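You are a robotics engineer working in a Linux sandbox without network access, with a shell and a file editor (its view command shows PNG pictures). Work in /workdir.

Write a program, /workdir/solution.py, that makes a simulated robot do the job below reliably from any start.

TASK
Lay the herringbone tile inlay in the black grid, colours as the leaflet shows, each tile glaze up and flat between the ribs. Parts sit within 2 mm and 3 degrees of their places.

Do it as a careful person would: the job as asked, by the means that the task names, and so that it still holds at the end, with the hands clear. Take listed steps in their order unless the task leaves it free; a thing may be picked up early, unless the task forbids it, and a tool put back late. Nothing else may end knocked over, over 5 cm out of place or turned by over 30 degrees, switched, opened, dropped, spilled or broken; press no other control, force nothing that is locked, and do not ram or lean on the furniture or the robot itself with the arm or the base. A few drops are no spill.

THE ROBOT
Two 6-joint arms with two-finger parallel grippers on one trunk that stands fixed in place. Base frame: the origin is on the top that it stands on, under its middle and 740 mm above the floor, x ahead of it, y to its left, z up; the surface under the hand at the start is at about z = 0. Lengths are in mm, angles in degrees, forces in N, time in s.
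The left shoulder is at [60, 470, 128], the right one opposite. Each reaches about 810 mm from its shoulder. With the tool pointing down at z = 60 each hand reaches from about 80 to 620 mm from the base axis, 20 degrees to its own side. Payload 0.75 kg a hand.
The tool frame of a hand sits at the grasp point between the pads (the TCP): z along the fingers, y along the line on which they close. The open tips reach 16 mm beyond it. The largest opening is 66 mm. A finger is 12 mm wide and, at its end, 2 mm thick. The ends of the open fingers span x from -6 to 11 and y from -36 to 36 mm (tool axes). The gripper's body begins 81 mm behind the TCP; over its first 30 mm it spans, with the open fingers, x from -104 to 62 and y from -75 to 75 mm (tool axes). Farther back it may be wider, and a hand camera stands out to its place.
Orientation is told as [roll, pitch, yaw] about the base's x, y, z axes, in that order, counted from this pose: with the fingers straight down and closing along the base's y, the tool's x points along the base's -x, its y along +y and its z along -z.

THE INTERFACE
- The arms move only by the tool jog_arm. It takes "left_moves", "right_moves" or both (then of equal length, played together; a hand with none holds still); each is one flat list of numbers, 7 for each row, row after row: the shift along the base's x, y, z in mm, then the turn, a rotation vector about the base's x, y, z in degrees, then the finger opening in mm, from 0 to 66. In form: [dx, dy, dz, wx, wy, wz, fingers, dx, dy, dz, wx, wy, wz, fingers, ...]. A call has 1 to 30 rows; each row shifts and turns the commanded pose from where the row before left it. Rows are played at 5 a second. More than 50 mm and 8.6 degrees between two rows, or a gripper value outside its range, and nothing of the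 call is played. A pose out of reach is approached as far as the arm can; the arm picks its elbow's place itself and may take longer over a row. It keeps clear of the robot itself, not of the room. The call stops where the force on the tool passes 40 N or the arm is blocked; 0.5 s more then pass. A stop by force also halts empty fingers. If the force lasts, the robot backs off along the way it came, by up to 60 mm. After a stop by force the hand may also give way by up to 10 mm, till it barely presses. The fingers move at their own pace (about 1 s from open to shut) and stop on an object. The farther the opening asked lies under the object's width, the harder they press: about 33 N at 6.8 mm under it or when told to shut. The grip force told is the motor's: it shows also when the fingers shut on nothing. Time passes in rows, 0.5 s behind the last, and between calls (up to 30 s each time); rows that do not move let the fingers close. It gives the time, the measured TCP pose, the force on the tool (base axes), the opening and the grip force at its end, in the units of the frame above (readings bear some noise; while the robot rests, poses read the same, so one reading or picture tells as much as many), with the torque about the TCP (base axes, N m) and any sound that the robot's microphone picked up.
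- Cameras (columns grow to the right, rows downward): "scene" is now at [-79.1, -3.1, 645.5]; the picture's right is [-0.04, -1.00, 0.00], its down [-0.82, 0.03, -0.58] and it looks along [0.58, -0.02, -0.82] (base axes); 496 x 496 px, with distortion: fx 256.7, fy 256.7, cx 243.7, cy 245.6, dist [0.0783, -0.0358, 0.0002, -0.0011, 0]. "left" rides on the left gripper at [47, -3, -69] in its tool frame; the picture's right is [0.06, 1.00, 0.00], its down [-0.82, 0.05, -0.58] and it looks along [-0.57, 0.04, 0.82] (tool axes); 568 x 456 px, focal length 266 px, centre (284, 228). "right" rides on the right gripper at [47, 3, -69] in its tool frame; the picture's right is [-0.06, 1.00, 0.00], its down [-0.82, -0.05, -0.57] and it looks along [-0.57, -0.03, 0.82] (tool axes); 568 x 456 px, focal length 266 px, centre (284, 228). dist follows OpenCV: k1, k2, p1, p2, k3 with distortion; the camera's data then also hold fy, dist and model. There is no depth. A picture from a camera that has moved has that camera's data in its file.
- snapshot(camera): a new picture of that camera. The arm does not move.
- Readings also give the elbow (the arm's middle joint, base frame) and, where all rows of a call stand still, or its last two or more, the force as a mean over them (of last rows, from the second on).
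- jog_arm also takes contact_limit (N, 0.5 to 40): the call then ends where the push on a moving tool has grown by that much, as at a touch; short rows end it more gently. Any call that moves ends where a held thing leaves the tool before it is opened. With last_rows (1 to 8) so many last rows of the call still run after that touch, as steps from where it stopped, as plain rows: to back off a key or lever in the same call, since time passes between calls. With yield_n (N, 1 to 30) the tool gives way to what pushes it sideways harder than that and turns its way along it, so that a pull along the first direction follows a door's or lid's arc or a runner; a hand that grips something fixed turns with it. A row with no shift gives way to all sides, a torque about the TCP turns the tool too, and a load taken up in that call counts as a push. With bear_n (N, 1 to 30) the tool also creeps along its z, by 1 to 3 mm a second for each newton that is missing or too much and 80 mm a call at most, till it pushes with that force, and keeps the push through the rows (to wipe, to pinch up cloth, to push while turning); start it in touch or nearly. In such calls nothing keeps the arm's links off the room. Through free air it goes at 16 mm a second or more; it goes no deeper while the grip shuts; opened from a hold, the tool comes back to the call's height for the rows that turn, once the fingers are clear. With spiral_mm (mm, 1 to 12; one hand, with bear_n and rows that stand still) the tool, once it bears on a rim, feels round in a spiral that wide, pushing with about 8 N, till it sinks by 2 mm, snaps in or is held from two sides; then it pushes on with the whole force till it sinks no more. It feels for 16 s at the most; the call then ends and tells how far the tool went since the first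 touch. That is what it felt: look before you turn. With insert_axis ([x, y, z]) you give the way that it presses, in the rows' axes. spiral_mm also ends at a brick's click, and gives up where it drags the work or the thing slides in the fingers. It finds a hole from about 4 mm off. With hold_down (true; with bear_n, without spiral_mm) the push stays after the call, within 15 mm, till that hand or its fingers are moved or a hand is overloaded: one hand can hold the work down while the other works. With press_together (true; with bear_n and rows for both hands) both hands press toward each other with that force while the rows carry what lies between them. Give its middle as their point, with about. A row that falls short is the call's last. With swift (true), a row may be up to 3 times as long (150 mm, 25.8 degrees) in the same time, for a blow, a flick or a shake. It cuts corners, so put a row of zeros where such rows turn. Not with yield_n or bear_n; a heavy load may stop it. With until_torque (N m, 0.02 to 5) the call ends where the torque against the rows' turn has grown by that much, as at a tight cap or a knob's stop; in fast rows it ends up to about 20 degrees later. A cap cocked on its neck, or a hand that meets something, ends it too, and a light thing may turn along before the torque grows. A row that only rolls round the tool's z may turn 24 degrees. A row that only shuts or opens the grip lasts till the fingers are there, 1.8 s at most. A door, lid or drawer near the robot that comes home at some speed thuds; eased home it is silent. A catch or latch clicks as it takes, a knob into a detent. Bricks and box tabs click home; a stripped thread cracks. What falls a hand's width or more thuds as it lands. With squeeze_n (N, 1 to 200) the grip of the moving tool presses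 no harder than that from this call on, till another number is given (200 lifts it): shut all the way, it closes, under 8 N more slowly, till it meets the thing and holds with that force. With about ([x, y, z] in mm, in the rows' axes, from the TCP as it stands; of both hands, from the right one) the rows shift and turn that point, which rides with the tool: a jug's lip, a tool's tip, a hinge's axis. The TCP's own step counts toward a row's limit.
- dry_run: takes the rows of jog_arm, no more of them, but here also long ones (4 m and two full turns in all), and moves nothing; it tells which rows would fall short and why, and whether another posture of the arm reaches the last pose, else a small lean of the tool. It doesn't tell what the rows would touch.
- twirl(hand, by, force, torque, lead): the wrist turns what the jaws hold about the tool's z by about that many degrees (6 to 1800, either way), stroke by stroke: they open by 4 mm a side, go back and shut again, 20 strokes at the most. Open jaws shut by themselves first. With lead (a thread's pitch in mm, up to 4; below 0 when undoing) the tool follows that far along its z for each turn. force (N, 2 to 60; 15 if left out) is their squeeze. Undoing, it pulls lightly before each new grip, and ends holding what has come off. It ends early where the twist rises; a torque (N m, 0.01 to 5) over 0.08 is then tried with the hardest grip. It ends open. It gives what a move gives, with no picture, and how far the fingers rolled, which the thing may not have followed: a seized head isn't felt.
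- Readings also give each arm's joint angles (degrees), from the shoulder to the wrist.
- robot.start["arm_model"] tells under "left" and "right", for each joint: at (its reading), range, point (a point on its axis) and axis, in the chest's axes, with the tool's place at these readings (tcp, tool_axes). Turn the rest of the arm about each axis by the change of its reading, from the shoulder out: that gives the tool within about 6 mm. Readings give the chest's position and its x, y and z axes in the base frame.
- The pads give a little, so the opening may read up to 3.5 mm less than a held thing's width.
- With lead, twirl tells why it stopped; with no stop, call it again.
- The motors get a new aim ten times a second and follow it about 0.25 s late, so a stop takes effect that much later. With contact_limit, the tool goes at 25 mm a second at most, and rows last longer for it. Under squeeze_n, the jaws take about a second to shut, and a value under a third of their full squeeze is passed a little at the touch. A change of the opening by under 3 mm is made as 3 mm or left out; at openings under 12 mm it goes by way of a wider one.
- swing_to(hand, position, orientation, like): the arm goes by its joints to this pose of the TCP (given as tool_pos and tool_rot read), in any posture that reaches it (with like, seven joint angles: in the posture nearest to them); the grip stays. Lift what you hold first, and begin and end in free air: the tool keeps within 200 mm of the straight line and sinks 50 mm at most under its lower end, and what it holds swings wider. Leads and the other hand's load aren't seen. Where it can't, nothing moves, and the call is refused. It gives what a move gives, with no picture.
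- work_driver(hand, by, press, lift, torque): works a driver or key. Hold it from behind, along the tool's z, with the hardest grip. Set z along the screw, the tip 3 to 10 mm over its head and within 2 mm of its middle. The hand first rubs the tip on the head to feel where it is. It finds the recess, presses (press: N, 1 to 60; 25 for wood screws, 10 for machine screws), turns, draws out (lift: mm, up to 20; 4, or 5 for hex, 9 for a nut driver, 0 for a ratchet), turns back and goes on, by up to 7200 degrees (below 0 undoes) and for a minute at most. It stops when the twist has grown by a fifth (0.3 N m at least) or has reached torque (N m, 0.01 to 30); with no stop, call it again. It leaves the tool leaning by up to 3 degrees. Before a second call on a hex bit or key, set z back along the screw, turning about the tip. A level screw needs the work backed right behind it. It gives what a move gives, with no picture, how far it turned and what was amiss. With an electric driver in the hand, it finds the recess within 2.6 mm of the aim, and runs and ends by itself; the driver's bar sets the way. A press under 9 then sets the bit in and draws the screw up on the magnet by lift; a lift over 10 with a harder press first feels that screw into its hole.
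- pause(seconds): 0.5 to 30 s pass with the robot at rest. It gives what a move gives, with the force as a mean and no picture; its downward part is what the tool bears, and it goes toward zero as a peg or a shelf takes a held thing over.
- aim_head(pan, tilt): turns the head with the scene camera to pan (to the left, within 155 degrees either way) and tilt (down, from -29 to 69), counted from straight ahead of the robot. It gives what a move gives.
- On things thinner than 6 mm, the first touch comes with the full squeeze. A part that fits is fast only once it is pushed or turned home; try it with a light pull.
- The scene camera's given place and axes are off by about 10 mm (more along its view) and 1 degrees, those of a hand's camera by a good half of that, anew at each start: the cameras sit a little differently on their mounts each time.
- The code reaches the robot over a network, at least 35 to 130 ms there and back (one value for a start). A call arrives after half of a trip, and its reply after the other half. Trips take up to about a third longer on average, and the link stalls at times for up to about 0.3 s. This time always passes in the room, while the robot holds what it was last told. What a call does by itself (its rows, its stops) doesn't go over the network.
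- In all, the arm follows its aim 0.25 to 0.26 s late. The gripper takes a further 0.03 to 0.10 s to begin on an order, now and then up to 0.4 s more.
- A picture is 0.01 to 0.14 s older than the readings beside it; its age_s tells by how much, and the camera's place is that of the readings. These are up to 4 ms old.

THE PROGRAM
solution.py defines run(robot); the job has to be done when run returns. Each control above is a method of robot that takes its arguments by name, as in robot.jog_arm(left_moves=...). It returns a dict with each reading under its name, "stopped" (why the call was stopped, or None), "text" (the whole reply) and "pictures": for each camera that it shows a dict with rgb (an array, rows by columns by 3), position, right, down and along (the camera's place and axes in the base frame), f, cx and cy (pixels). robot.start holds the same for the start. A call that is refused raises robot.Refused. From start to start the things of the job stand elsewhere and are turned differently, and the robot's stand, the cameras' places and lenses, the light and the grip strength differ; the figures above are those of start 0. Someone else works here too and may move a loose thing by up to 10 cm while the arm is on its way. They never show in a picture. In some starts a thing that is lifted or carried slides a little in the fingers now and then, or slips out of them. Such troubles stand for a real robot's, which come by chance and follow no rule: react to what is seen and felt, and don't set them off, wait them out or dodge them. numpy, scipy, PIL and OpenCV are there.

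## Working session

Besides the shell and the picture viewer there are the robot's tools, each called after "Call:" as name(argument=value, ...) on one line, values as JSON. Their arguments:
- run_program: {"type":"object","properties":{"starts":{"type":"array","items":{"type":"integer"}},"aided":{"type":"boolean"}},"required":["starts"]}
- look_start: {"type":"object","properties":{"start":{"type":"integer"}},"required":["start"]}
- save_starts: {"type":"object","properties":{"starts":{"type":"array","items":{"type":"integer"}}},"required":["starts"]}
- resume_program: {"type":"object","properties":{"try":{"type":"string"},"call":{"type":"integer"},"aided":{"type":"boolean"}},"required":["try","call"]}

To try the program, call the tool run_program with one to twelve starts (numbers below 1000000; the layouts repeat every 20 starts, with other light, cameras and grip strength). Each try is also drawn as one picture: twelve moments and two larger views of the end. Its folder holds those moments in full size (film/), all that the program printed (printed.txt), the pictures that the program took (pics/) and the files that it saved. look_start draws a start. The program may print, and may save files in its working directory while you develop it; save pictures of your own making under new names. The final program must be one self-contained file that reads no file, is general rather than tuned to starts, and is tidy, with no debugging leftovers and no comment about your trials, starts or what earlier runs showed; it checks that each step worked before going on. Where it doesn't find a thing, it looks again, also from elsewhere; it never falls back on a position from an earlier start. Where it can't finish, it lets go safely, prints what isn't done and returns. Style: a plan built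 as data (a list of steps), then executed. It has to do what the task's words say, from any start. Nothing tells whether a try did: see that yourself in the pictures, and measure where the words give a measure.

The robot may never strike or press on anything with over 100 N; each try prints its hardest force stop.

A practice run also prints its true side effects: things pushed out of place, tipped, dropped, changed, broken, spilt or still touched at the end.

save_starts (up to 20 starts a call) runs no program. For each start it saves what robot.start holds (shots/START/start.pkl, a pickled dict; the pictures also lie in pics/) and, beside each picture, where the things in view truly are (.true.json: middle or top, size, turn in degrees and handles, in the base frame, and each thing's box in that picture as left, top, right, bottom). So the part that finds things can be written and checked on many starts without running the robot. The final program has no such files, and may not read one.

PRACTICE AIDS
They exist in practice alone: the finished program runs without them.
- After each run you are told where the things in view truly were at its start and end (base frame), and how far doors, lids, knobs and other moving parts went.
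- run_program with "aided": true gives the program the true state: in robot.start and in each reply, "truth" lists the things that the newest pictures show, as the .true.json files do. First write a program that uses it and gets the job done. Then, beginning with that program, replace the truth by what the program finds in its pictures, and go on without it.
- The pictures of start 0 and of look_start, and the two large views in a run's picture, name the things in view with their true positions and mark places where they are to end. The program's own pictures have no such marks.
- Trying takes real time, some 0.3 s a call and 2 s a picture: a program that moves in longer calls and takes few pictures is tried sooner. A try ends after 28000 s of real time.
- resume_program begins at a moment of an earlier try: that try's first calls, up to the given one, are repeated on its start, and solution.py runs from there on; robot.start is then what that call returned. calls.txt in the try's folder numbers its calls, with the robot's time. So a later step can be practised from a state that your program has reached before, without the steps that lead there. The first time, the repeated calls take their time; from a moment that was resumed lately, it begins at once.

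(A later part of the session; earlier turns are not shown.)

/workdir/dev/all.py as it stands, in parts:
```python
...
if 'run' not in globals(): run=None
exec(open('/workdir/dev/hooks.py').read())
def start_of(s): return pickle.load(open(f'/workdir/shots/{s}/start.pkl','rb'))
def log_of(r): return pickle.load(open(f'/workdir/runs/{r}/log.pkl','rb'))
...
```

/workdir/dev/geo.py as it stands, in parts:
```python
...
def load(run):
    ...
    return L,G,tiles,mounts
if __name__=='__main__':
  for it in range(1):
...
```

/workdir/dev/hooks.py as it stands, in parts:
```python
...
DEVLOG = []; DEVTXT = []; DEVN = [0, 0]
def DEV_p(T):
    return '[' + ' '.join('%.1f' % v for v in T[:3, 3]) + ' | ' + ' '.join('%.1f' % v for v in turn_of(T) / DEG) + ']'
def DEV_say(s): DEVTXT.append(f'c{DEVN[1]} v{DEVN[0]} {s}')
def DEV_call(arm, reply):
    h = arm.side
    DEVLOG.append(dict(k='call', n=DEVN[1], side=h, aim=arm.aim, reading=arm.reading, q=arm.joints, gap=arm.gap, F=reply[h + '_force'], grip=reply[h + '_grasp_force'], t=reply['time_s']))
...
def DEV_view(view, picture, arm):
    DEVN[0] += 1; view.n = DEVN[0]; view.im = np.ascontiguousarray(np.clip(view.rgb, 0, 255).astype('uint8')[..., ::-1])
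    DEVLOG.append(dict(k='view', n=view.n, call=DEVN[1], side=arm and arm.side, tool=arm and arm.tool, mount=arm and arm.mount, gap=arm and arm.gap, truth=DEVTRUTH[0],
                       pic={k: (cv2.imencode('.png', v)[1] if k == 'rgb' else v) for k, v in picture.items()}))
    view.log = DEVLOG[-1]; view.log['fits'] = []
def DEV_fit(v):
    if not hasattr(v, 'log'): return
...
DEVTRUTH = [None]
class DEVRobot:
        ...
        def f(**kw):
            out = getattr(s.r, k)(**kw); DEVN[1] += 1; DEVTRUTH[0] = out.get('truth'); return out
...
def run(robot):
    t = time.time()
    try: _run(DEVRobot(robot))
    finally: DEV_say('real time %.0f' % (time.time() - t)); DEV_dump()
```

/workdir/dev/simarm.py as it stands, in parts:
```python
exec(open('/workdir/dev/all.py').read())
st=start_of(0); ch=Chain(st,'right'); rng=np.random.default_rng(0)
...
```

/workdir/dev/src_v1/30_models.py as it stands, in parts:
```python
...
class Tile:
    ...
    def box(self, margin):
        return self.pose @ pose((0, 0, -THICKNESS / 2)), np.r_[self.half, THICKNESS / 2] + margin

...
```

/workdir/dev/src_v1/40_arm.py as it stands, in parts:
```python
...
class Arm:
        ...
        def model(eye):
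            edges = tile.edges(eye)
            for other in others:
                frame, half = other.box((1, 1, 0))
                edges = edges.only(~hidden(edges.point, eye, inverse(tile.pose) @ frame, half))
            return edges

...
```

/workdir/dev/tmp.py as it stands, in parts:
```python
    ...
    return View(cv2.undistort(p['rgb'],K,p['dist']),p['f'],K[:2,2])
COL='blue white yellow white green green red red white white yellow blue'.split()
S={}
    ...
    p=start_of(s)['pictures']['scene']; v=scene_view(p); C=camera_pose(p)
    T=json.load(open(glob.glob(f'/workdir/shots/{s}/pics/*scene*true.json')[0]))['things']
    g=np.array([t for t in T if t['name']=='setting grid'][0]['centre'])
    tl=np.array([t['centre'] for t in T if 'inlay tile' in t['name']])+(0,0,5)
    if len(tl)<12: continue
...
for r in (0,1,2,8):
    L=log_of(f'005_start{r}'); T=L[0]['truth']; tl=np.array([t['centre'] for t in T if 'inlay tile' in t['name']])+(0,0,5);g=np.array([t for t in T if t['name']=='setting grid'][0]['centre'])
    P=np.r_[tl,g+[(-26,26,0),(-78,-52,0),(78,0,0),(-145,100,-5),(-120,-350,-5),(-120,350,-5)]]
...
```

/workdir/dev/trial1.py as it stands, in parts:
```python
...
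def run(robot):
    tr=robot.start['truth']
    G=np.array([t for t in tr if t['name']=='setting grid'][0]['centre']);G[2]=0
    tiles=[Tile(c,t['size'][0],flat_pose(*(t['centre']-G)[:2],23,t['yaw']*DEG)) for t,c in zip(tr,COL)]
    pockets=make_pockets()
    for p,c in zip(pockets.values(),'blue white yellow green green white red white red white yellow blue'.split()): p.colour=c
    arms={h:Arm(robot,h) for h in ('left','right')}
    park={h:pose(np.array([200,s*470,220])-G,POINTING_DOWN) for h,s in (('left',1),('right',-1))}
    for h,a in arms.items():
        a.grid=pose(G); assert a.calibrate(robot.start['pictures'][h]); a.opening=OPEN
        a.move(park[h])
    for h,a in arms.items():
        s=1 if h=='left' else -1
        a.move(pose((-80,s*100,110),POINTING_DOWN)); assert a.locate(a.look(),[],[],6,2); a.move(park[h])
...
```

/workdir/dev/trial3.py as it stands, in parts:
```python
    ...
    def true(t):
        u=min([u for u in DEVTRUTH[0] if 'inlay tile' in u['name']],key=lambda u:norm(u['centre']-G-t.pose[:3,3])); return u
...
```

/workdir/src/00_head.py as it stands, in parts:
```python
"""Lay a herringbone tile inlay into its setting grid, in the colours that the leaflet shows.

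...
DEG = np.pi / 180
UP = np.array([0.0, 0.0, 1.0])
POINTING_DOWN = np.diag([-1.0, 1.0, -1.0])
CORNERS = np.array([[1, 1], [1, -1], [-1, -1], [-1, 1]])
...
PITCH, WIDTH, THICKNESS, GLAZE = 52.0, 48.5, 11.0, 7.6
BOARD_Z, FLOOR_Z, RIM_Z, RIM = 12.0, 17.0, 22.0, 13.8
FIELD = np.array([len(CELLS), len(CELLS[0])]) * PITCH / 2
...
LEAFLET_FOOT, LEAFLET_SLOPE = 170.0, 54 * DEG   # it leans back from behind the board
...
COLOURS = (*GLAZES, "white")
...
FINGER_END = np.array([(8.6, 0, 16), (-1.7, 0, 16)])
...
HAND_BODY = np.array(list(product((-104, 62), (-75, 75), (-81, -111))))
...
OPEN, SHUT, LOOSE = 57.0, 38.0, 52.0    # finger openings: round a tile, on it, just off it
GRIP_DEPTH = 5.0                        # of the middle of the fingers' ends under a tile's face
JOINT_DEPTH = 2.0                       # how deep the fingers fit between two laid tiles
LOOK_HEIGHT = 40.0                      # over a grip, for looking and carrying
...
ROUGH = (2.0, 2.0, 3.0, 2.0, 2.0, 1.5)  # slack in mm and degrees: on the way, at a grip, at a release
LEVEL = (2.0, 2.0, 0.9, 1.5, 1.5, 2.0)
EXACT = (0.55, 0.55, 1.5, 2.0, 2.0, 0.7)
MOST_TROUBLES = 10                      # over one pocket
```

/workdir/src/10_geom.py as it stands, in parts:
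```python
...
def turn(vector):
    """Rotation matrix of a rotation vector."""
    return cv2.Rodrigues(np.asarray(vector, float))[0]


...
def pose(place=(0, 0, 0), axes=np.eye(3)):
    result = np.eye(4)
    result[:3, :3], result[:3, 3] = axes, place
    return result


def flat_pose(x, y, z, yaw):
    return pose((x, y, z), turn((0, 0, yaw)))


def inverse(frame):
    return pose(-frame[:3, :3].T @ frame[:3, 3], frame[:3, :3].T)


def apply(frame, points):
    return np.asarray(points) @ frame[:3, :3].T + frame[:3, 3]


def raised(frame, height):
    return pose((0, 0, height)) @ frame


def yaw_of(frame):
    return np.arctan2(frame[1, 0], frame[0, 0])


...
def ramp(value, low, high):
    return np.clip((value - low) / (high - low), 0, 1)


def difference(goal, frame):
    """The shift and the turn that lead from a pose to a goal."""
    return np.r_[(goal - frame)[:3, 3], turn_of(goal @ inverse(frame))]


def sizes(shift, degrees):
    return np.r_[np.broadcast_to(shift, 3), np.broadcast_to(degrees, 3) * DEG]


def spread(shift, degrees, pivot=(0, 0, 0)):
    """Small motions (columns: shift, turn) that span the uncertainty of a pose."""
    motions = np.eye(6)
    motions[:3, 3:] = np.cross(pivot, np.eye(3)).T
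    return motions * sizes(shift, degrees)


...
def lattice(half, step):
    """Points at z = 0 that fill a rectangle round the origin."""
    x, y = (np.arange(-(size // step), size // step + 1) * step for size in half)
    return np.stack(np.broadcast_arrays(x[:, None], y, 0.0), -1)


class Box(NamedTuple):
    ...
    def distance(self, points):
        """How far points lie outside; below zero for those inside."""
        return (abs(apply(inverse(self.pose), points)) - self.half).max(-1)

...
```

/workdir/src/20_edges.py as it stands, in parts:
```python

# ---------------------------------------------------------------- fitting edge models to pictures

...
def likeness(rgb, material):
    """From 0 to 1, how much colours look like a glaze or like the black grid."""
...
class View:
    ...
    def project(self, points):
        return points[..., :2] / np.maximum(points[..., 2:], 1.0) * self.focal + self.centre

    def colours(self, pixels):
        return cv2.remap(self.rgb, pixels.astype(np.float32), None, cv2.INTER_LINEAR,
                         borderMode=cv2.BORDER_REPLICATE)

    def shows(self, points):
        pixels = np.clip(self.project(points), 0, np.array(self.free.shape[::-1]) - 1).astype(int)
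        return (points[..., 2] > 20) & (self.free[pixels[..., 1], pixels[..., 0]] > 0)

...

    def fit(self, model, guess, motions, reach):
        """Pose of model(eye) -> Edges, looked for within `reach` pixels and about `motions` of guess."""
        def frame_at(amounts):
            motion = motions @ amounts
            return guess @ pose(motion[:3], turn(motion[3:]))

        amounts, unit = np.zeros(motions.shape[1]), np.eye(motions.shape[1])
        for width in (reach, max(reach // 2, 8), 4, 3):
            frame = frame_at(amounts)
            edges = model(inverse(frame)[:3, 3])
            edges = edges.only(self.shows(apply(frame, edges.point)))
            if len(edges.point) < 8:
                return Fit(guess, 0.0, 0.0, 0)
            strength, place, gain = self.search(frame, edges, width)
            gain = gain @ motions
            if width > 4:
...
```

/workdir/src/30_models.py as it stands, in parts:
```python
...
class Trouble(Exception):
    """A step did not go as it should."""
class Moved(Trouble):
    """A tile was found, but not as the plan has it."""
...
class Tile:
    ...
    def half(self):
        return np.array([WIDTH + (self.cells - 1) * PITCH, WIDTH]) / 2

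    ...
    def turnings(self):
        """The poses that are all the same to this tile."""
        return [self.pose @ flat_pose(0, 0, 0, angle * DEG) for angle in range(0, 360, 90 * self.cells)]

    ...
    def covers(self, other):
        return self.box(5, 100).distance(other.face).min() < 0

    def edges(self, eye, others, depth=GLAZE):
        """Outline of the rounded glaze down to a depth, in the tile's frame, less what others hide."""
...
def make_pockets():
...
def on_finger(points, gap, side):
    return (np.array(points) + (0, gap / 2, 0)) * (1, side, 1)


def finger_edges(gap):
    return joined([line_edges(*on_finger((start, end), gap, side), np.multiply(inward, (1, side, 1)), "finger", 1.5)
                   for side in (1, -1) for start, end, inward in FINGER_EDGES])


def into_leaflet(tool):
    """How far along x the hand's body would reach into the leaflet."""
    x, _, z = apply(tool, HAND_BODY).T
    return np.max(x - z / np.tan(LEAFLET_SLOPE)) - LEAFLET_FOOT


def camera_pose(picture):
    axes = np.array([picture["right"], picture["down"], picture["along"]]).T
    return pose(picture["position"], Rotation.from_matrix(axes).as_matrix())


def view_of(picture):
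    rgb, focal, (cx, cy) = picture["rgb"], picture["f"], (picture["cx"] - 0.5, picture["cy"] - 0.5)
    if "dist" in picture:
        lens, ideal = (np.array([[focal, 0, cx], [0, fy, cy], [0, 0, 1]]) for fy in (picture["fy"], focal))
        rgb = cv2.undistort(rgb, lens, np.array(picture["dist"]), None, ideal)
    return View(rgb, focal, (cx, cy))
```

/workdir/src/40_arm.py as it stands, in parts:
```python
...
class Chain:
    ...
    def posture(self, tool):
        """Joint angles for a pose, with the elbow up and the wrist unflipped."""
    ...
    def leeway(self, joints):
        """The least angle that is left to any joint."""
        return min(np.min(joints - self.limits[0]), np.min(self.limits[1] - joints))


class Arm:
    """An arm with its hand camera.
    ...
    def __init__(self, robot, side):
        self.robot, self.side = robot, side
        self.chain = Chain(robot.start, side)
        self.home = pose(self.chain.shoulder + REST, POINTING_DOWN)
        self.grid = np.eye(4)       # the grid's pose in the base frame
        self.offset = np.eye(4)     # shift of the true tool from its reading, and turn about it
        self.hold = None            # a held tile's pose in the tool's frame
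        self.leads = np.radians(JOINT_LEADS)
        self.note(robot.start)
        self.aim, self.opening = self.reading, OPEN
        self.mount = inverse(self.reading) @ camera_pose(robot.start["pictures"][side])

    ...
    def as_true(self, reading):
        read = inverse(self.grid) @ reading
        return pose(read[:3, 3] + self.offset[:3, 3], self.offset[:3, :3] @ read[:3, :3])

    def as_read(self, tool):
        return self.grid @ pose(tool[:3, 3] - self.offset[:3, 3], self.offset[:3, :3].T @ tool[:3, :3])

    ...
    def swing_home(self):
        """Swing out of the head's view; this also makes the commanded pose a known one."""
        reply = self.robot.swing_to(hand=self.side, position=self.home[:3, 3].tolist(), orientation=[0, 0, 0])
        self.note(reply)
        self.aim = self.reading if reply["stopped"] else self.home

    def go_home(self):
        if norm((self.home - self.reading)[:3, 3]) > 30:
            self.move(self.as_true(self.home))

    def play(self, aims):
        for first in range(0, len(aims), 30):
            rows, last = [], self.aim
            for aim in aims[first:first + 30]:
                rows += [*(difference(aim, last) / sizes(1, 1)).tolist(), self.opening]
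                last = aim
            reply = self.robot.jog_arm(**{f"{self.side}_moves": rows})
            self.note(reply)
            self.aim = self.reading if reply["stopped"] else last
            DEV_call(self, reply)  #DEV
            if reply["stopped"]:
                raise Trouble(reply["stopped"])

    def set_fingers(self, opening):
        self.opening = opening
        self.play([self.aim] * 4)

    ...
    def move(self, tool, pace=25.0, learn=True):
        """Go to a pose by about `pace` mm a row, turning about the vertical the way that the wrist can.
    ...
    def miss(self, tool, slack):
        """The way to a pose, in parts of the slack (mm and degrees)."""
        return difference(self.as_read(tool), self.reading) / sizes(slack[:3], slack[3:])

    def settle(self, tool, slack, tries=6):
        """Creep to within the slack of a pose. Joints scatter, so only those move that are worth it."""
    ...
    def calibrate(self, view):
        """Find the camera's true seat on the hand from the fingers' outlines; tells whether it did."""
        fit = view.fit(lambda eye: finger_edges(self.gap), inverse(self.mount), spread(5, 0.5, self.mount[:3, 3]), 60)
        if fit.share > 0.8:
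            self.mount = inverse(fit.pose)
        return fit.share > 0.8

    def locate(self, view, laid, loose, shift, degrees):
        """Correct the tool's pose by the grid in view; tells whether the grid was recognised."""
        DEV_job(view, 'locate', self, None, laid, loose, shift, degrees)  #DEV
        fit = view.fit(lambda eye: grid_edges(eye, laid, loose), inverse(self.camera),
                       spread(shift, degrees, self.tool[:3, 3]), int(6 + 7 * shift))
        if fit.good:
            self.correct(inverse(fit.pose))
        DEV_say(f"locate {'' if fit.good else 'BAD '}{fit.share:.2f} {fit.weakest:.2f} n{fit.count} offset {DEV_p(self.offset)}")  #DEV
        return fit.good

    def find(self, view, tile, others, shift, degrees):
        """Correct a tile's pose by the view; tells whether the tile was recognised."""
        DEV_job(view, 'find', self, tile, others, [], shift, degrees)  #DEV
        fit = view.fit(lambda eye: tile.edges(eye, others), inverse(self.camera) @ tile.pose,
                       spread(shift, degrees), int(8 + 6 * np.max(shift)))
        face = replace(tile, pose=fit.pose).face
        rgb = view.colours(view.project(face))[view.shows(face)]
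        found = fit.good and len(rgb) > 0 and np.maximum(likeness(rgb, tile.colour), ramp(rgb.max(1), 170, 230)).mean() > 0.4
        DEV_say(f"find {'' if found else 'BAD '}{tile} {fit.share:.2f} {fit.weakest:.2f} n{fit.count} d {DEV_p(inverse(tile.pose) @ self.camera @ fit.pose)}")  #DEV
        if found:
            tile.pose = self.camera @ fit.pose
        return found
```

```bash
cd /workdir && python3 - <<'E'
s=open('src/20_edges.py').read()
s=s.replace('''    def fit(self, model, guess, motions, reach):
        """Pose of model(eye) -> Edges, looked for within `reach` pixels and about `motions` of guess."""''','''    def fit(self, model, guess, motions, distance):
        """Pose of model(eye) -> Edges, which is about this far away and within a few motions of guess."""''')
s=s.replace('''        for width in (reach, max(reach // 2, 8), 4, 3):''','''        reach = int(6 + 3 * abs(motions[:3, :3]).max() * self.focal / distance)
        for width in (reach, max(reach // 2, 8), 4, 3):''')
open('src/20_edges.py','w').write(s)
s=open('src/40_arm.py').read()
s=s.replace('''        fit = view.fit(lambda eye: finger_edges(self.gap), inverse(self.mount), spread(5, 0.5, self.mount[:3, 3]), 60)''','''        seat = self.mount[:3, 3]
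        fit = view.fit(lambda eye: finger_edges(self.gap), inverse(self.mount), spread(5, 0.5, seat), norm(seat))''')
s=s.replace("self.tool[:3, 3]), int(6 + 7 * shift))","self.tool[:3, 3]), self.camera[2, 3] - FLOOR_Z)")
s=s.replace('''        fit = view.fit(lambda eye: tile.edges(eye, others), inverse(self.camera) @ tile.pose,
                       spread(shift, degrees), int(8 + 6 * np.max(shift)))''','''        guess = inverse(self.camera) @ tile.pose
        fit = view.fit(lambda eye: tile.edges(eye, others), guess, spread(shift, degrees), norm(guess[:3, 3]))''')
s=s.replace('''    def play(self, aims):''','''    def overlook(self, point):
        """Go to where the camera looks from the shoulder's side over the surroundings of a point."""
        way = (apply(self.grid, point) - self.chain.shoulder)[:2]
        place = self.chain.shoulder[:2] + way / norm(way) * np.clip(norm(way) - 150, 220, 500)
        self.move(self.as_true(flat_pose(*place, 170, np.arctan2(way[1], way[0])) @ pose(axes=POINTING_DOWN)))

    def play(self, aims):''')
s=s.replace('''        self.hold = None            # a held tile's pose in the tool's frame
''','''        self.hold = np.eye(4)       # a held tile's pose in the tool's frame
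''')
open('src/40_arm.py','w').write(s)
E
cat > src/50_survey.py <<'E'


# ---------------------------------------------------------------- getting to know the bench

class Map:
    """What a view shows of the plane through a pose, laid out flat."""

    def __init__(self, view, camera, frame, half, step):
        self.frame, self.step = frame, step
        self.points = apply(frame, lattice(half, step))
        seen = apply(inverse(camera), self.points)
        self.rgb, self.open = view.colours(view.project(seen)), view.shows(seen)

    def leave_out(self, tile):
        self.open &= tile.box(2, 100).distance(self.points) > 0

    def share(self, material, *windows):
        """For each window, how much of it the material fills with the window round each point."""
        weight = np.where(self.open, likeness(self.rgb, material), 0.25).astype(np.float32)
        return [cv2.filter2D(weight, -1, window / window.sum()) for window in windows]

    def rectangle(self, material, half):
        """Score (up to 1) and pose of the rectangle with most of a material in it and least around."""
        turns = [flat_pose(0, 0, 0, angle * DEG) for angle in range(-90, 90, 5)]
        points = lattice([norm(half) + 15] * 2, self.step)
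        outside = [Box(frame, np.r_[half, 100]).distance(points) for frame in turns]
        scores = np.subtract(self.share(material, *(ramp(far, self.step / 2, -self.step / 2) for far in outside)),
                             self.share(material, *(abs(far - 8) < 5 for far in outside)))
        which, row, column = np.unravel_index(scores.argmax(), scores.shape)
        return scores.max(), pose(self.points[row, column], self.frame[:3, :3]) @ turns[which]


class Bench:
    """All that is known of the job."""

    def __init__(self, robot):
        self.robot = robot
        self.arms = [Arm(robot, side) for side in ("left", "right")]
        self.pockets = make_pockets()
        self.laid, self.loose = {}, []      # tiles by their pockets, and the other tiles
        self.head = np.eye(4)               # takes the head camera's told pose to its true one
        self.failed = []                    # poses of the tool at which a step went wrong
        self.troubles = 0                   # since the last tile was laid
        self.prepared = self.surveyed = False

    @property
    def empty(self):
        return [pocket for pocket in self.pockets if pocket not in self.laid]

    def look(self):
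        """A view from the head and its camera's pose; after repeated trouble it is turned a little."""
        for arm in self.arms:
            arm.go_home()
        if self.troubles > self.prepared:
            self.robot.aim_head(pan=(0, 12, -12)[self.troubles % 3], tilt=(45, 55)[self.troubles % 2])
        picture = self.robot.snapshot(camera="scene")["pictures"]["scene"]
        return DEV_view(view_of(picture), picture, None), self.head @ camera_pose(picture)  #DEV
        return view_of(picture), self.head @ camera_pose(picture)


def require(condition, otherwise):
    if not condition:
        raise Trouble(otherwise)


def ready_arm(bench, arm):
    seated = not bench.troubles and arm.calibrate(view_of(bench.robot.start["pictures"][arm.side]))
    arm.swing_home()
    require(seated or arm.calibrate(arm.snapshot()), f"the {arm.side} camera does not show the fingers")


def find_grid(bench):
    """Find the black rectangle; its ribs tell which way round it lies."""
    bench.head = np.eye(4)
    view, camera = bench.look()
    _, middle = Map(view, camera, pose((380, 0, RIM_Z)), (300, 450), 5).rectangle("grid", FIELD + RIM)
    fits = []
    for yaw in (0, np.pi):
        guess = inverse(camera) @ middle @ flat_pose(0, 0, -RIM_Z, yaw)
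        motions = np.c_[spread(4, (1, 1, 3)), np.r_[0.02 * inverse(guess)[:3, 3], 0, 0, 0]]
        fits.append(view.fit(grid_edges, guess, motions, norm(guess[:3, 3])))
    fit = max(fits, key=lambda fit: fit.share)
    DEV_say(f"grid {_:.2f} {[(round(f.share, 2), round(f.weakest, 2)) for f in fits]} {DEV_p(camera @ fit.pose)}")  #DEV
    require(fit.good, "the grid is not to be seen")
    grid = flat_pose(*(camera @ fit.pose)[:2, 3], 0, yaw_of(camera @ fit.pose))
    bench.head = inverse(camera @ fit.pose)
    for arm in bench.arms:
        arm.grid, arm.offset = grid, np.eye(4)


def read_leaflet(bench):
    """Find the leaflet's picture of the inlay from above, and take each pocket's colour from it."""
    sheet = pose((LEAFLET_FOOT, 0, 0), turn((0, -LEAFLET_SLOPE, 0))) @ pose((160, 0, 0))
    sheet = Map(*bench.look(), sheet, (180, 330), 2.5)
    readings = []
    for scale in np.arange(0.32, 0.5, 0.02):
        points = lattice((FIELD + RIM) * scale, sheet.step) / scale
        windows = [pocket.box(-10, 100).distance(points) < 0 for pocket in bench.pockets]
        shares = np.array([sheet.share(colour, *windows) for colour in COLOURS])
        paper, = sheet.share("white", (abs(points[..., :2]) > FIELD).any(-1))
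        scores = shares.max(0).mean(0) - paper
        row, column = np.unravel_index(scores.argmax(), scores.shape)
        readings.append((scores.max(), shares[:, :, row, column]))
    _, shares = max(readings, key=lambda reading: reading[0])
    second, first = np.sort(shares, 0)[-2:]
    DEV_say(f"leaflet {np.array([r[0] for r in readings])} {np.min(first - second):.2f} {''.join(COLOURS[i][0] for i in shares.argmax(0))}")  #DEV
    require(np.min(first - second) > 0.15, "the leaflet cannot be read")
    for pocket, colour in zip(bench.pockets, shares.argmax(0)):
        pocket.colour = COLOURS[colour]


def align_arm(bench, arm):
    """Learn where the hand truly is over the grid."""
    arm.overlook(np.zeros(3))
    view = arm.look()
    found = arm.locate(view, [], [], 20, 2) and arm.locate(view, [], [], 4, 1)
    arm.go_home()
    require(found, f"the {arm.side} camera does not show the grid")


def collect_tiles(bench, view, camera):
    """Add to the loose tiles those that this view shows and that empty pockets still lack."""
    area = Map(view, camera, pose((-60, 0, BOARD_Z + THICKNESS - 2)), (LEAFLET_FOOT + 70, 540), 3)
    area.open &= area.points[..., 0] < LEAFLET_FOOT
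    for tile in (*bench.laid.values(), *bench.loose):
        area.leave_out(tile)
    for pocket in sorted(bench.empty, key=lambda pocket: pocket.colour == "white"):
        if sum(tile.fits(pocket) for tile in bench.loose) < sum(other.fits(pocket) for other in bench.empty):
            score, place = area.rectangle(pocket.colour, pocket.half)
            DEV_say(f"seen {pocket} {score:.2f} {DEV_p(place)}")  #DEV
            if score > (0.45 if bench.troubles < 2 else 0.25):
                bench.loose.append(replace(pocket, pose=raised(place, 2)))
                area.leave_out(bench.loose[-1])


def survey(bench):
    """Check the laid tiles and find the loose ones; the hands look for any that the head misses."""
    view, camera = bench.look()
    for pocket in list(bench.laid):
        rgb = view.colours(view.project(apply(inverse(camera), pocket.face)))
        if likeness(rgb, "grid").mean() > 0.5 > likeness(rgb, pocket.colour).mean():
            del bench.laid[pocket]
    bench.loose = []
    collect_tiles(bench, view, camera)
    for side, (arm, sign) in product((280, 60), zip(bench.arms, (1, -1))):
        if len(bench.loose) < len(bench.empty):
            arm.overlook((0, sign * side, 0))
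            collect_tiles(bench, arm.look(), arm.camera)
            arm.go_home()
    for tile in bench.loose:
        if any(tile.covers(pocket) for pocket in bench.pockets):
            tile.pose = raised(tile.pose, THICKNESS)
    bench.surveyed = True
E
cat > src/60_steps.py <<'E'


# ---------------------------------------------------------------- handling a tile

class Transfer(NamedTuple):
    """One carry of a tile, from a source pose to a target pose in a pocket."""
    arm: Arm
    tile: Tile
    grip: np.ndarray    # the tool's pose in the tile's frame
    source: np.ndarray
    target: np.ndarray
    pocket: Tile
    cost: float


def leaning(lean, point):
    """The pose of a tool that leans about its y, with this point of the tool at the origin."""
    return pose(axes=turn((0, -lean * DEG, 0)) @ POINTING_DOWN) @ pose(-point)


def strain(bench, arm, tool):
    """How ill a pose of the tool and the one above it suit an arm; infinite if it can't take them."""
    cost = 20.0 * sum(norm(difference(tool, failed) / sizes(20, 15)) < 1 for failed in bench.failed)
    stretch = norm(arm.chain.stretch(arm.as_read(raised(tool, LOOK_HEIGHT))))
    if stretch > arm.chain.span - 12 or into_leaflet(tool) > 0 or apply(tool, HAND_BODY)[:, 2].min() < 36:
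        return np.inf
    joints = arm.chain.posture(arm.as_read(tool))
    if arm.chain.leeway(joints) < 6 * DEG:
        return np.inf
    return cost + 30 * (ramp(stretch, arm.chain.span - 90, arm.chain.span - 12) ** 3
                        + ramp(joints[4], 55 * DEG, 15 * DEG) ** 2 + ramp(abs(joints[5]), 155 * DEG, 170 * DEG))


def sight(bench, job):
    """Look at the tile from above and measure how it lies."""
    arm, tile = job.arm, job.tile
    for other in bench.arms:
        if other is not arm:
            other.go_home()
    arm.opening, tile.pose = OPEN, job.source
    arm.move(raised(job.source @ job.grip, LOOK_HEIGHT))
    view = arm.look()
    area = Map(view, arm.camera, job.source, tile.half + 45, 2)
    for laid in bench.laid.values():
        area.leave_out(laid)
    score, place = area.rectangle(tile.colour, tile.half)
    DEV_say(f"sight {score:.2f} {DEV_p(inverse(job.source) @ place)}")  #DEV
    if score > 0.5:
        tile.pose = max(replace(tile, pose=place).turnings(), key=lambda turning: turning[:3, 0] @ job.source[:3, 0])
    require(arm.find(view, tile, [], 3, (1.5, 1.5, 3)) or arm.find(view, tile, [], 7, 8), f"the {tile} is not where it was")
    if strain(bench, arm, tile.pose @ job.grip) == np.inf:
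        raise Moved(f"the {tile} needs another grip")


def pick(bench, job):
    arm, tile = job.arm, job.tile
    above = raised(tile.pose @ job.grip, 13)
    arm.move(above, 8)
    arm.settle(above, ROUGH)
    require(arm.find(arm.look(), tile, [], 1.5, 1.5), f"the {tile} is not between the fingers")
    tool = tile.pose @ job.grip
    arm.move(tool, 4, learn=False)
    arm.settle(tool, LEVEL, 3)
    require(norm(arm.miss(tool, LEVEL)) < 2.7, f"the fingers do not get down beside the {tile}")
    arm.set_fingers(SHUT)
    require(arm.grips, f"the fingers missed the {tile}")
    arm.hold = inverse(job.grip)
    arm.move(raised(tool, LOOK_HEIGHT + max(0, BOARD_Z + THICKNESS - tile.pose[2, 3])), 10)
    check_hold(job)


def check_hold(job):
    """Measure how the tile sits in the fingers, where it may slide; gives the view."""
    arm, tile = job.arm, job.tile
    view, tile.pose = arm.look(), arm.tool @ arm.hold
    require(arm.grips and (arm.find(view, tile, [], (2, 0.5, 2), (1.5, 2, 0.7))
                           or arm.find(view, tile, [], (7, 1, 4), (3, 12, 1.5))), f"the {tile} has slipped")
    arm.hold = inverse(arm.tool) @ tile.pose
    DEV_say(f"hold {DEV_p(job.grip @ arm.hold)} gap {arm.gap}")  #DEV
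    return view


def carry(bench, job):
    job.arm.move(raised(job.target, LOOK_HEIGHT - 8) @ inverse(job.arm.hold))
    view = check_hold(job)
    require(any(job.arm.locate(view, bench.laid.values(), [job.tile], shift, 0.8) for shift in (2.5, 6)),
            "the pocket is not to be seen")


def set_down(bench, job):
    """Lower the tile as far as the fingers fit between its neighbours, centre it and let go."""
    arm = job.arm

    def release_pose():
        depth = -apply(inverse(arm.hold), FINGER_END)[:, 2].min()
        return raised(job.target, max(depth - JOINT_DEPTH, 2)) @ inverse(arm.hold)

    above = raised(job.target, THICKNESS + 4) @ inverse(arm.hold)
    arm.move(above, 6)
    arm.locate(check_hold(job), bench.laid.values(), [job.tile], 0.7, 0.2)
    arm.settle(raised(job.target, THICKNESS + 4) @ inverse(arm.hold), np.multiply(EXACT, 2))
    arm.move(release_pose(), 3, learn=False)
    for _ in range(3):
        arm.settle(release_pose(), EXACT, 5)
        arm.locate(check_hold(job), bench.laid.values(), [job.tile], 0.5, 0.15)
        DEV_say(f"pre {DEV_p(inverse(job.target) @ arm.tool @ arm.hold)} miss {norm(arm.miss(release_pose(), EXACT)):.1f}")  #DEV
        if norm(arm.miss(release_pose(), EXACT)) < 1.5:
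            break
    arm.set_fingers(LOOSE)
    arm.move(raised(job.target @ job.grip, LOOK_HEIGHT - 8), 6, learn=False)


def seat(bench, job):
    """Check that the tile lies flat between the ribs, and nudge it in where it rides on one."""
    arm, tile = job.arm, job.tile
    feet = np.c_[CORNERS * tile.half, np.full(4, -THICKNESS)]
    for nudges in range(5):
        view, tile.pose = arm.look(), job.target
        arm.locate(view, bench.laid.values(), [tile], 1, 0.3)
        require(any(arm.find(view, tile, bench.laid.values(), size, size) for size in (2.5, 6)),
                f"the {tile} is not in its pocket")
        off = apply(inverse(job.target) @ tile.pose, feet) - feet
        DEV_seat(bench, job, off)  #DEV
        if off[:, 2].max() < 2.6 and abs(off[:, :2]).max() < 1.8:
            shift, turned = np.split(difference(tile.pose, job.target), 2)
            tile.pose = pose(np.clip(shift, -0.6, 0.6) * (1, 1, 0)) @ job.target @ flat_pose(0, 0, 0, turned[2])
            bench.loose.remove(tile)
            bench.laid[job.pocket], bench.troubles, bench.failed = tile, 0, []
            return
        require(nudges < 4, f"the {tile} does not go in")
        nudge(bench, job, feet, off)


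def nudge(bench, job, feet, off):
    """Push the tile's riding side inward with the shut fingers, level with the laid tiles' faces."""
    arm, sides = job.arm, []
    for ends in ([0, 1], [1, 2], [2, 3], [3, 0]):
        middle = feet[ends].mean(0) * (1, 1, 0)
        out = middle / norm(middle)
        over = off[ends] @ out
        along = (feet[ends[0]] - feet[ends[1]]) * np.clip(0.12 * (over[0] - over[1]), -0.3, 0.3)
        sides.append((over.max() + 0.5 * off[ends, 2].mean(), middle + along, out, over.max()))
    _, spot, out, over = max(sides, key=lambda side: side[0])
    start, end = apply(job.target, [spot + out * (over + 14), spot - out * 3])
    tools = [flat_pose(0, 0, 0.3, yaw_of(job.target) + quarter * np.pi / 2) @ leaning(lean, FINGER_END[1])
             for lean in (0, -15, -29) for quarter in (0, 1, -1, 2)]
    costs = [max(strain(bench, arm, pose(point) @ tool) for point in (start, end)) + rank for rank, tool in enumerate(tools)]
    tool = tools[np.argmin(costs)]
    DEV_say(f"nudge {spot} tool {np.argmin(costs)} {min(costs):.0f}")  #DEV
    arm.opening = 0.0
    arm.move(pose(start + 20 * UP) @ tool, 12)
    arm.move(pose(start) @ tool, 5, learn=False)
    arm.settle(pose(start) @ tool, LEVEL, 2)
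    arm.move(pose(end) @ tool, 2.5, learn=False)
    DEV_say(f"pushed {DEV_p(inverse(job.target) @ arm.tool @ inverse(pose(end) @ tool) @ job.target @ pose(spot))}")  #DEV
    arm.move(pose(end + 20 * UP) @ tool, 8, learn=False)
    arm.opening = OPEN
    arm.move(raised(job.target @ job.grip, LOOK_HEIGHT - 8), 10)
    arm.set_fingers(OPEN)


def let_go(bench, job):
    """After a trouble: put back a tile that is still held, and lift the hand clear."""
    arm = job.arm
    if arm.grips:
        back = raised(job.source, 4) @ inverse(arm.hold)
        arm.move(raised(arm.tool, max(0, SAFE_Z - arm.tool[2, 3])), 8, learn=False)
        arm.move(raised(back, LOOK_HEIGHT - 8))
        arm.move(back, 5, learn=False)
    arm.set_fingers(LOOSE if arm.opening == SHUT else arm.opening)
    arm.move(raised(arm.tool, max(0, SAFE_Z - arm.tool[2, 3])), 8, learn=False)
E
cat > src/70_plan.py <<'E'


# ---------------------------------------------------------------- the plan

class Step(NamedTuple):
    action: Callable    # is called with the bench and the subjects
    subjects: tuple = ()


class Planner:
    """Chooses for each pocket a tile, an arm and a grip."""

    def __init__(self, bench):
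        self.bench = bench
        self.grips = [(arm, cost + abs(shift) / 2, shift,
                       pose((shift, 0, -GRIP_DEPTH)) @ leaning(lean, FINGER_END.mean(0)))
                      for arm, (lean, cost), shift in product(bench.arms, LEANS.items(), (0, -20, 20))]
        self.ways = {thing: [self.ways_to_grip(thing, arm, shift, grip) for arm, _, shift, grip in self.grips]
                     for thing in bench.loose + bench.empty}

    def ways_to_grip(self, thing, arm, shift, grip):
        """Cost, wrist roll and pose for each turning of a tile or pocket that allows this grip."""
        ways = []
        for turning in thing.turnings() if abs(shift) < thing.half[0] / 2 else ():
            tool = turning @ grip
            cost = strain(self.bench, arm, tool)
            if cost < np.inf:
                cost = 0.5 * cost + self.crowding(thing, tool) if thing in self.bench.loose else cost
                ways.append((cost, arm.chain.posture(arm.as_read(tool))[5], turning))
        return ways

    def crowding(self, tile, tool):
        """The cost of other tiles and the grid near the open fingers."""
        points = np.concatenate([apply(tool, on_finger(FINGER_END, OPEN + 6, side)) for side in (1, -1)])
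        boxes = [other.box() for other in (*self.bench.loose, *self.bench.laid) if other is not tile]
        boxes.append(Box(np.eye(4), np.r_[FIELD + RIM + 10, FLOOR_Z]))
        return 100 * ramp(min(box.distance(points).min() for box in boxes), 6, -2) ** 2

    def transfer(self, tile, origin, pocket):
        """The best way to carry a tile that lies as origin does to a pocket; it may be of infinite cost."""
        options = [Transfer(None, tile, None, None, None, pocket, np.inf)]
        for (arm, cost, _, grip), picks, drops in zip(self.grips, self.ways[origin], self.ways[pocket]):
            for (picking, roll, source), (dropping, new_roll, target) in product(picks, drops):
                travel = 2 * abs(new_roll - roll) + norm((target - source)[:3, 3]) / 50
                options.append(Transfer(arm, tile, grip, source, target, pocket, cost + picking + dropping + travel))
        return min(options, key=lambda option: option.cost)

    def route(self, tile, pocket):
        """Cost and transfers: straight to the pocket, or by way of an empty one where the grip changes."""
        routes = [[self.transfer(tile, tile, pocket)]]
        routes += [[self.transfer(tile, tile, stop), self.transfer(tile, stop, pocket)] for stop in self.bench.empty
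                   if stop is not pocket and stop.cells >= tile.cells
                   and not any(other.covers(stop) for other in self.bench.loose)]
        return min(((sum(job.cost + 25 for job in route), route) for route in routes), key=lambda pair: pair[0])

    def steps(self):
        """The laying steps, as far as there are tiles in reach. A tile on the grid is used first."""
        tiles = self.bench.loose
        pockets = sorted(self.bench.empty, key=lambda pocket: any(t.covers(pocket) and not t.fits(pocket) for t in tiles))
        routes, costs = {}, np.zeros((len(pockets), len(tiles)))
        for (row, pocket), (column, tile) in product(enumerate(pockets), enumerate(tiles)):
            cost, route = self.route(tile, pocket) if tile.fits(pocket) else (np.inf, None)
            if cost < np.inf:
                urgent = row == 0 and any(tile.covers(other) for other in self.bench.pockets + tiles if other is not tile)
                routes[row, column], costs[row, column] = route, cost - 500 * urgent - 1000 * (len(pockets) + 1 - row)
        chosen, steps = dict(zip(*linear_sum_assignment(costs))), []
        for row in range(len(pockets)):
            route = routes.get((row, chosen.get(row)))
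            if not route:
                require(steps, f"there is no {pockets[row]} in reach")
                break
            DEV_route(self.bench, route)  #DEV
            steps += [Step(action, (job,)) for job in route for action in (sight, pick, carry, set_down)]
            steps.append(Step(seat, (route[-1],)))
        return steps


def mark_prepared(bench):
    bench.prepared, bench.troubles = True, 0


def make_plan(bench):
    """The steps that can be laid down from what is known."""
    if not bench.prepared:
        return [*(Step(ready_arm, (arm,)) for arm in bench.arms), Step(find_grid), Step(read_leaflet),
                *(Step(align_arm, (arm,)) for arm in bench.arms), Step(mark_prepared)]
    return (Planner(bench).steps() if bench.surveyed else []) + [Step(survey)]


def recover(bench, step):
    """Remember where a step went wrong, and free the hand."""
    for job in step.subjects:
        if isinstance(job, Transfer):
            bench.failed.append((job.source if step.action in (sight, pick) else job.target) @ job.grip)
            for _ in range(3):
                try:
                    return let_go(bench, job)
                except (Trouble, bench.robot.Refused) as trouble:
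                    print(f"While letting go: {trouble}")


def run(robot):
    bench = Bench(robot)
    while (bench.empty or not bench.surveyed) and bench.troubles < MOST_TROUBLES:
        step = Step(make_plan)
        try:
            for step in make_plan(bench):
                DEV_say(f"== {step.action.__name__}")  #DEV
                step.action(bench, *step.subjects)
        except (Trouble, robot.Refused) as trouble:
            print(f"Trouble in {step.action.__name__}: {trouble}")
            DEV_say(f"TROUBLE {step.action.__name__}: {trouble}")  #DEV
            bench.troubles += 1
            bench.surveyed = isinstance(trouble, Moved)
            recover(bench, step)
    if bench.empty:
        print("Not done, still to be laid:", ", ".join(map(str, bench.empty)))
    else:
        print("All tiles lie flat in their pockets.")
E
python3 - <<'E'
s=open('/workdir/src/00_head.py').read()
s=s.replace('''LEANS =''','''SAFE_Z = 70.0                           # of the tool, with its fingers clear of all tiles
LEANS =''')
open('/workdir/src/00_head.py','w').write(s)
s=open('/workdir/dev/hooks.py').read()
s=s.replace("; view.im = np.ascontiguousarray(np.clip(view.rgb, 0, 255).astype('uint8')[..., ::-1])","")
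s=s.replace("""    view.log = DEVLOG[-1]; view.log['fits'] = []
""","""    view.log = DEVLOG[-1]; view.log['fits'] = []; view.log['jobs'] = []
    return view
def DEV_job(view, kind, arm, tile, a, b, shift, degrees):
    T = lambda t: (t.colour, t.cells, t.pose.copy())
    if hasattr(view, 'log'): view.log['jobs'].append(dict(kind=kind, tool=arm.tool, tile=tile and T(tile), a=[T(t) for t in a], b=[T(t) for t in b], shift=shift, degrees=degrees, step=DEVSTEP[0], reading=arm.reading, grid=arm.grid))
DEVSTEP = ['']; DEVG = [None]
def DEV_true(T):
    tr = DEVTRUTH[0] or []
    us = [u for u in tr if 'inlay tile' in u['name']]
    if not us or DEVG[0] is None: return ''
    u = min(us, key=lambda u: norm(u['centre'] - DEVG[0] - T[:3, 3]))
    return f"true {apply(inverse(T), u['centre'] - DEVG[0]) + (0, 0, 5) + 0} yaw {(u['yaw'] + 45) % 90 - 45} tilt {u['tilt']}"
def DEV_seat(bench, job, off):
    DEV_say(f"SEAT {'ABCDEFGHIJKL'[bench.pockets.index(job.pocket)]} {DEV_p(inverse(job.target) @ job.tile.pose)} top {off[:, 2].max():.1f} over {abs(off[:, :2]).max():.1f} {DEV_true(job.target)}")
def DEV_route(bench, route):
    DEV_say('route ' + ' + '.join(f"{j.tile} {j.source[:2, 3].round()} {j.arm.side[0]} ->{'ABCDEFGHIJKL'[bench.pockets.index(j.pocket)]} lean {np.degrees(np.arctan2(j.grip[0, 2], -j.grip[2, 2])):.0f} shift {apply(j.grip, FINGER_END.mean(0))[0]:.0f} ext " + ','.join('%.0f' % norm(j.arm.chain.stretch(j.arm.as_read(X @ j.grip))) for X in (j.source, j.target)) + ' roll ' + ','.join('%.0f' % np.degrees(j.arm.chain.posture(j.arm.as_read(X @ j.grip))[5]) for X in (j.source, j.target)) + f" cost {j.cost:.0f}" for j in route))
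""")
s=s.replace("def DEV_say(s): DEVTXT","def DEV_say(s):\n    if s[:2] == '==': DEVSTEP[0] = s[3:]\n    DEVTXT")
s=s.replace("    t = time.time()\n","    t = time.time()\n    for u in robot.start.get('truth', []):\n        if u['name'] == 'setting grid': DEVG[0] = np.array(u['centre']) * (1, 1, 0)\n")
open('/workdir/dev/hooks.py','w').write(s)
E
cat > dev/t_scene.py <<'E'
exec(open('/workdir/dev/all.py').read())
COL='blue white yellow white green green red red white white yellow blue'.split()
class Fake:
    Refused=KeyError
    def __init__(s,st,pic): s.start=st; s.pic=pic
    def snapshot(s,camera): return {'pictures':{'scene':s.pic}}
Arm.go_home=lambda s:None
def test(name,st,pic,T):
    b=Bench(Fake(st,pic)); DEVTXT.clear(); t0=time.time()
    g=np.array([t for t in T if t['name']=='setting grid'][0]['centre'])*(1,1,0)
    try:
        find_grid(b)
        try: read_leaflet(b)
        except Trouble as e: pass
        for p,c in zip(b.pockets,'blue white yellow green green white red white red white yellow blue'.split()): p.colour=c
        collect_tiles(b,*b.look())
    except Trouble as e: print(e)
    tl=[(t,c) for t,c in zip([t for t in T if 'inlay tile' in t['name']],COL)]
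    E=np.array([min(((t.pose[:2,3]-(u['centre']-g)[:2]) for u,c in tl if c==t.colour),key=norm) for t in b.loose]+[[0,0]])
    sc=[float(l.split()[6]) for l in DEVTXT if 'seen' in l]
    print(name,DEVTXT[0][6:].replace('np.float64',''),[l[-17:] for l in DEVTXT if 'leaflet' in l],len(b.loose),min(sc+[9]),abs(E).max(0),'%.1fs'%(time.time()-t0))
if __name__=='__main__':
    for r in (0,1,2,8):
        L=log_of(f'005_start{r}'); test(r,L[0],L[1]['pictures']['scene'],L[0]['truth']); print([l for l in DEVTXT if 'leaflet' in l])
    for s in range(20):
        st=start_of(s); test(s,st,st['pictures']['scene'],json.load(open(glob.glob(f'/workdir/shots/{s}/pics/*scene*true.json')[0]))['things'])
E
python3 dev/t_scene.py
```

```text
0 grid 0.88 [((0.7), (0.52)), ((0.71), (0.52))] [383.2 -19.0 -12.7 | -1.5 1.1 -179.8] ['0.00 ryyyyyyyyyyy'] 12 0.76 [182.  20.] 4.7s
['c0 v2 leaflet [0.03 0.03 0.03 0.03 0.03 0.03 0.03 0.03 0.03] 0.00 ryyyyyyyyyyy']
1 grid 0.96 [((0.68), (0.52)), ((0.68), (0.53))] [384.0 -36.7 11.6 | 0.0 0.2 -179.7] ['0.07 yyyyyyyyyyyy'] 12 0.8 [179.  20.] 4.6s
['c0 v5 leaflet [0.13 0.12 0.12 0.12 0.12 0.12 0.12 0.11 0.11] 0.07 yyyyyyyyyyyy']
2 grid 0.92 [((0.69), (0.51)), ((0.69), (0.51))] [374.2 -87.4 -10.4 | -0.4 0.6 -180.0] ['0.00 rrrwrwwwwwrr'] 12 0.8 [179.  38.] 4.5s
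['c0 v8 leaflet [0.04 0.03 0.03 0.03 0.03 0.03 0.02 0.02 0.02] 0.00 rrrwrwwwwwrr']
8  grid 0.91 [((0.68), (0.55)), ((0.69), (0.56))] [334.3 6.4 0.1 | 0.6 -0.0 179.7] ['0.00 wgggggggwggg'] 12 0.81 [190.  18.] 4.5s
['c0 v11 leaflet [0.3  0.27 0.24 0.22 0.21 0.19 0.17 0.17 0.16] 0.00 wgggggggwggg']
0  grid 0.88 [((0.67), (0.44)), ((0.67), (0.44))] [383.8 -18.8 -13.3 | 0.7 1.0 0.2] ['0.00 rrrrrrrryrrw'] 12 0.76 [2. 5.] 4.5s
1  grid 0.96 [((0.66), (0.5)), ((0.64), (0.46))] [383.4 -36.7 12.3 | 0.1 -0.1 0.3] ['0.00 yrrrrrrrwyrr'] 12 0.8 [5. 4.] 4.0s
2  grid 0.89 [((0.61), (0.44)), ((0.61), (0.46))] [373.8 -87.7 -10.1 | -0.0 -1.0 179.8] ['0.00 rrrrrrrrrrrr'] 12 0.8 [179.  38.] 4.2s
3  grid 0.93 [((0.77), (0.67)), ((0.77), (0.67))] [382.9 17.4 -7.7 | -0.2 0.3 0.6] ['0.00 rrrrrrrrrrrr'] 12 0.7 [2. 5.] 4.3s
4  grid 0.94 [((0.69), (0.53)), ((0.69), (0.5))] [373.9 26.2 4.8 | 0.2 0.9 -0.1] ['0.43 bwyggwrwrwyb'] 12 0.85 [2. 4.] 4.6s
5  grid 0.91 [((0.65), (0.51)), ((0.64), (0.51))] [391.3 -117.6 -5.8 | 0.2 0.4 1.0] ['0.25 bwyggwrwrwyb'] 12 0.57 [ 5. 36.] 4.7s
6  grid 0.93 [((0.67), (0.5)), ((0.67), (0.49))] [368.3 -7.2 2.3 | -1.2 0.6 -179.6] ['0.00 yyyyyyyyyyyy'] 12 0.87 [182.  21.] 4.7s
7  grid 0.87 [((0.6), (0.5)), ((0.6), (0.49))] [387.2 -38.9 -10.6 | 0.3 0.0 179.9] ['0.00 rwwrwwwwwgww'] 12 0.86 [182.  18.] 4.7s
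8  grid 0.91 [((0.64), (0.51)), ((0.64), (0.5))] [334.5 6.4 -0.0 | 0.0 0.4 -0.3] ['0.00 rrrrrrrrrrrr'] 12 0.66 [5. 6.] 4.7s
9  grid 0.90 [((0.61), (0.42)), ((0.61), (0.42))] [386.4 -33.9 1.4 | -0.1 0.8 1.5] ['0.14 bwyggwrwrwyb'] 12 0.84 [5. 7.] 4.7s
10  grid 0.95 [((0.67), (0.59)), ((0.68), (0.6))] [394.4 -11.4 4.1 | 0.5 1.7 -179.1] ['0.00 rggggggggggg'] 12 0.6 [197.  18.] 4.7s
11  grid 0.94 [((0.7), (0.57)), ((0.7), (0.57))] [379.3 -20.6 19.3 | 0.1 0.1 0.2] ['0.00 rrrrrrrryrrr'] 12 0.86 [2. 4.] 4.7s
12  grid 0.92 [((0.62), (0.46)), ((0.62), (0.47))] [375.6 -19.8 -6.2 | -1.6 -0.2 -178.3] ['0.00 gggggggggggg'] 12 0.65 [197.  16.] 4.7s
13  grid 0.85 [((0.69), (0.55)), ((0.69), (0.55))] [396.0 -70.8 -1.5 | 0.8 0.2 0.5] ['0.79 bwyggwrwrwyb'] 12 0.76 [5. 7.] 4.8s
14  grid 0.93 [((0.64), (0.55)), ((0.66), (0.55))] [369.8 -43.4 -4.5 | 1.4 0.6 179.6] ['0.00 yyyyyyyyyyyy'] 12 0.9 [184.  21.] 4.8s
15  grid 0.88 [((0.72), (0.66)), ((0.71), (0.64))] [380.0 -35.4 28.3 | -0.6 -0.5 0.5] ['0.00 rrrrrrrrwrry'] 12 0.86 [5. 4.] 4.9s
16  grid 0.89 [((0.66), (0.53)), ((0.66), (0.52))] [371.5 -9.3 -16.3 | -1.4 0.4 -178.6] ['0.00 rrrrrrrrrrrg'] 12 0.75 [193.  30.] 4.9s
17  grid 0.94 [((0.66), (0.5)), ((0.67), (0.51))] [338.6 34.4 -5.1 | 0.5 -0.3 179.9] ['0.00 gbbgbbbbwgbw'] 12 0.53 [182.  39.] 4.9s
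18  grid 0.75 [((0.65), (0.53)), ((0.62), (0.52))] [380.8 -33.2 23.0 | -0.2 -0.2 -0.1] ['0.64 bwyggwrwrwyb'] 12 0.87 [5. 4.] 4.9s
19  grid 0.93 [((0.66), (0.55)), ((0.65), (0.55))] [366.5 -24.5 14.5 | -0.6 0.6 0.8] ['0.00 rrrrrrrrrrrr'] 12 0.65 [2. 5.] 4.8s
```

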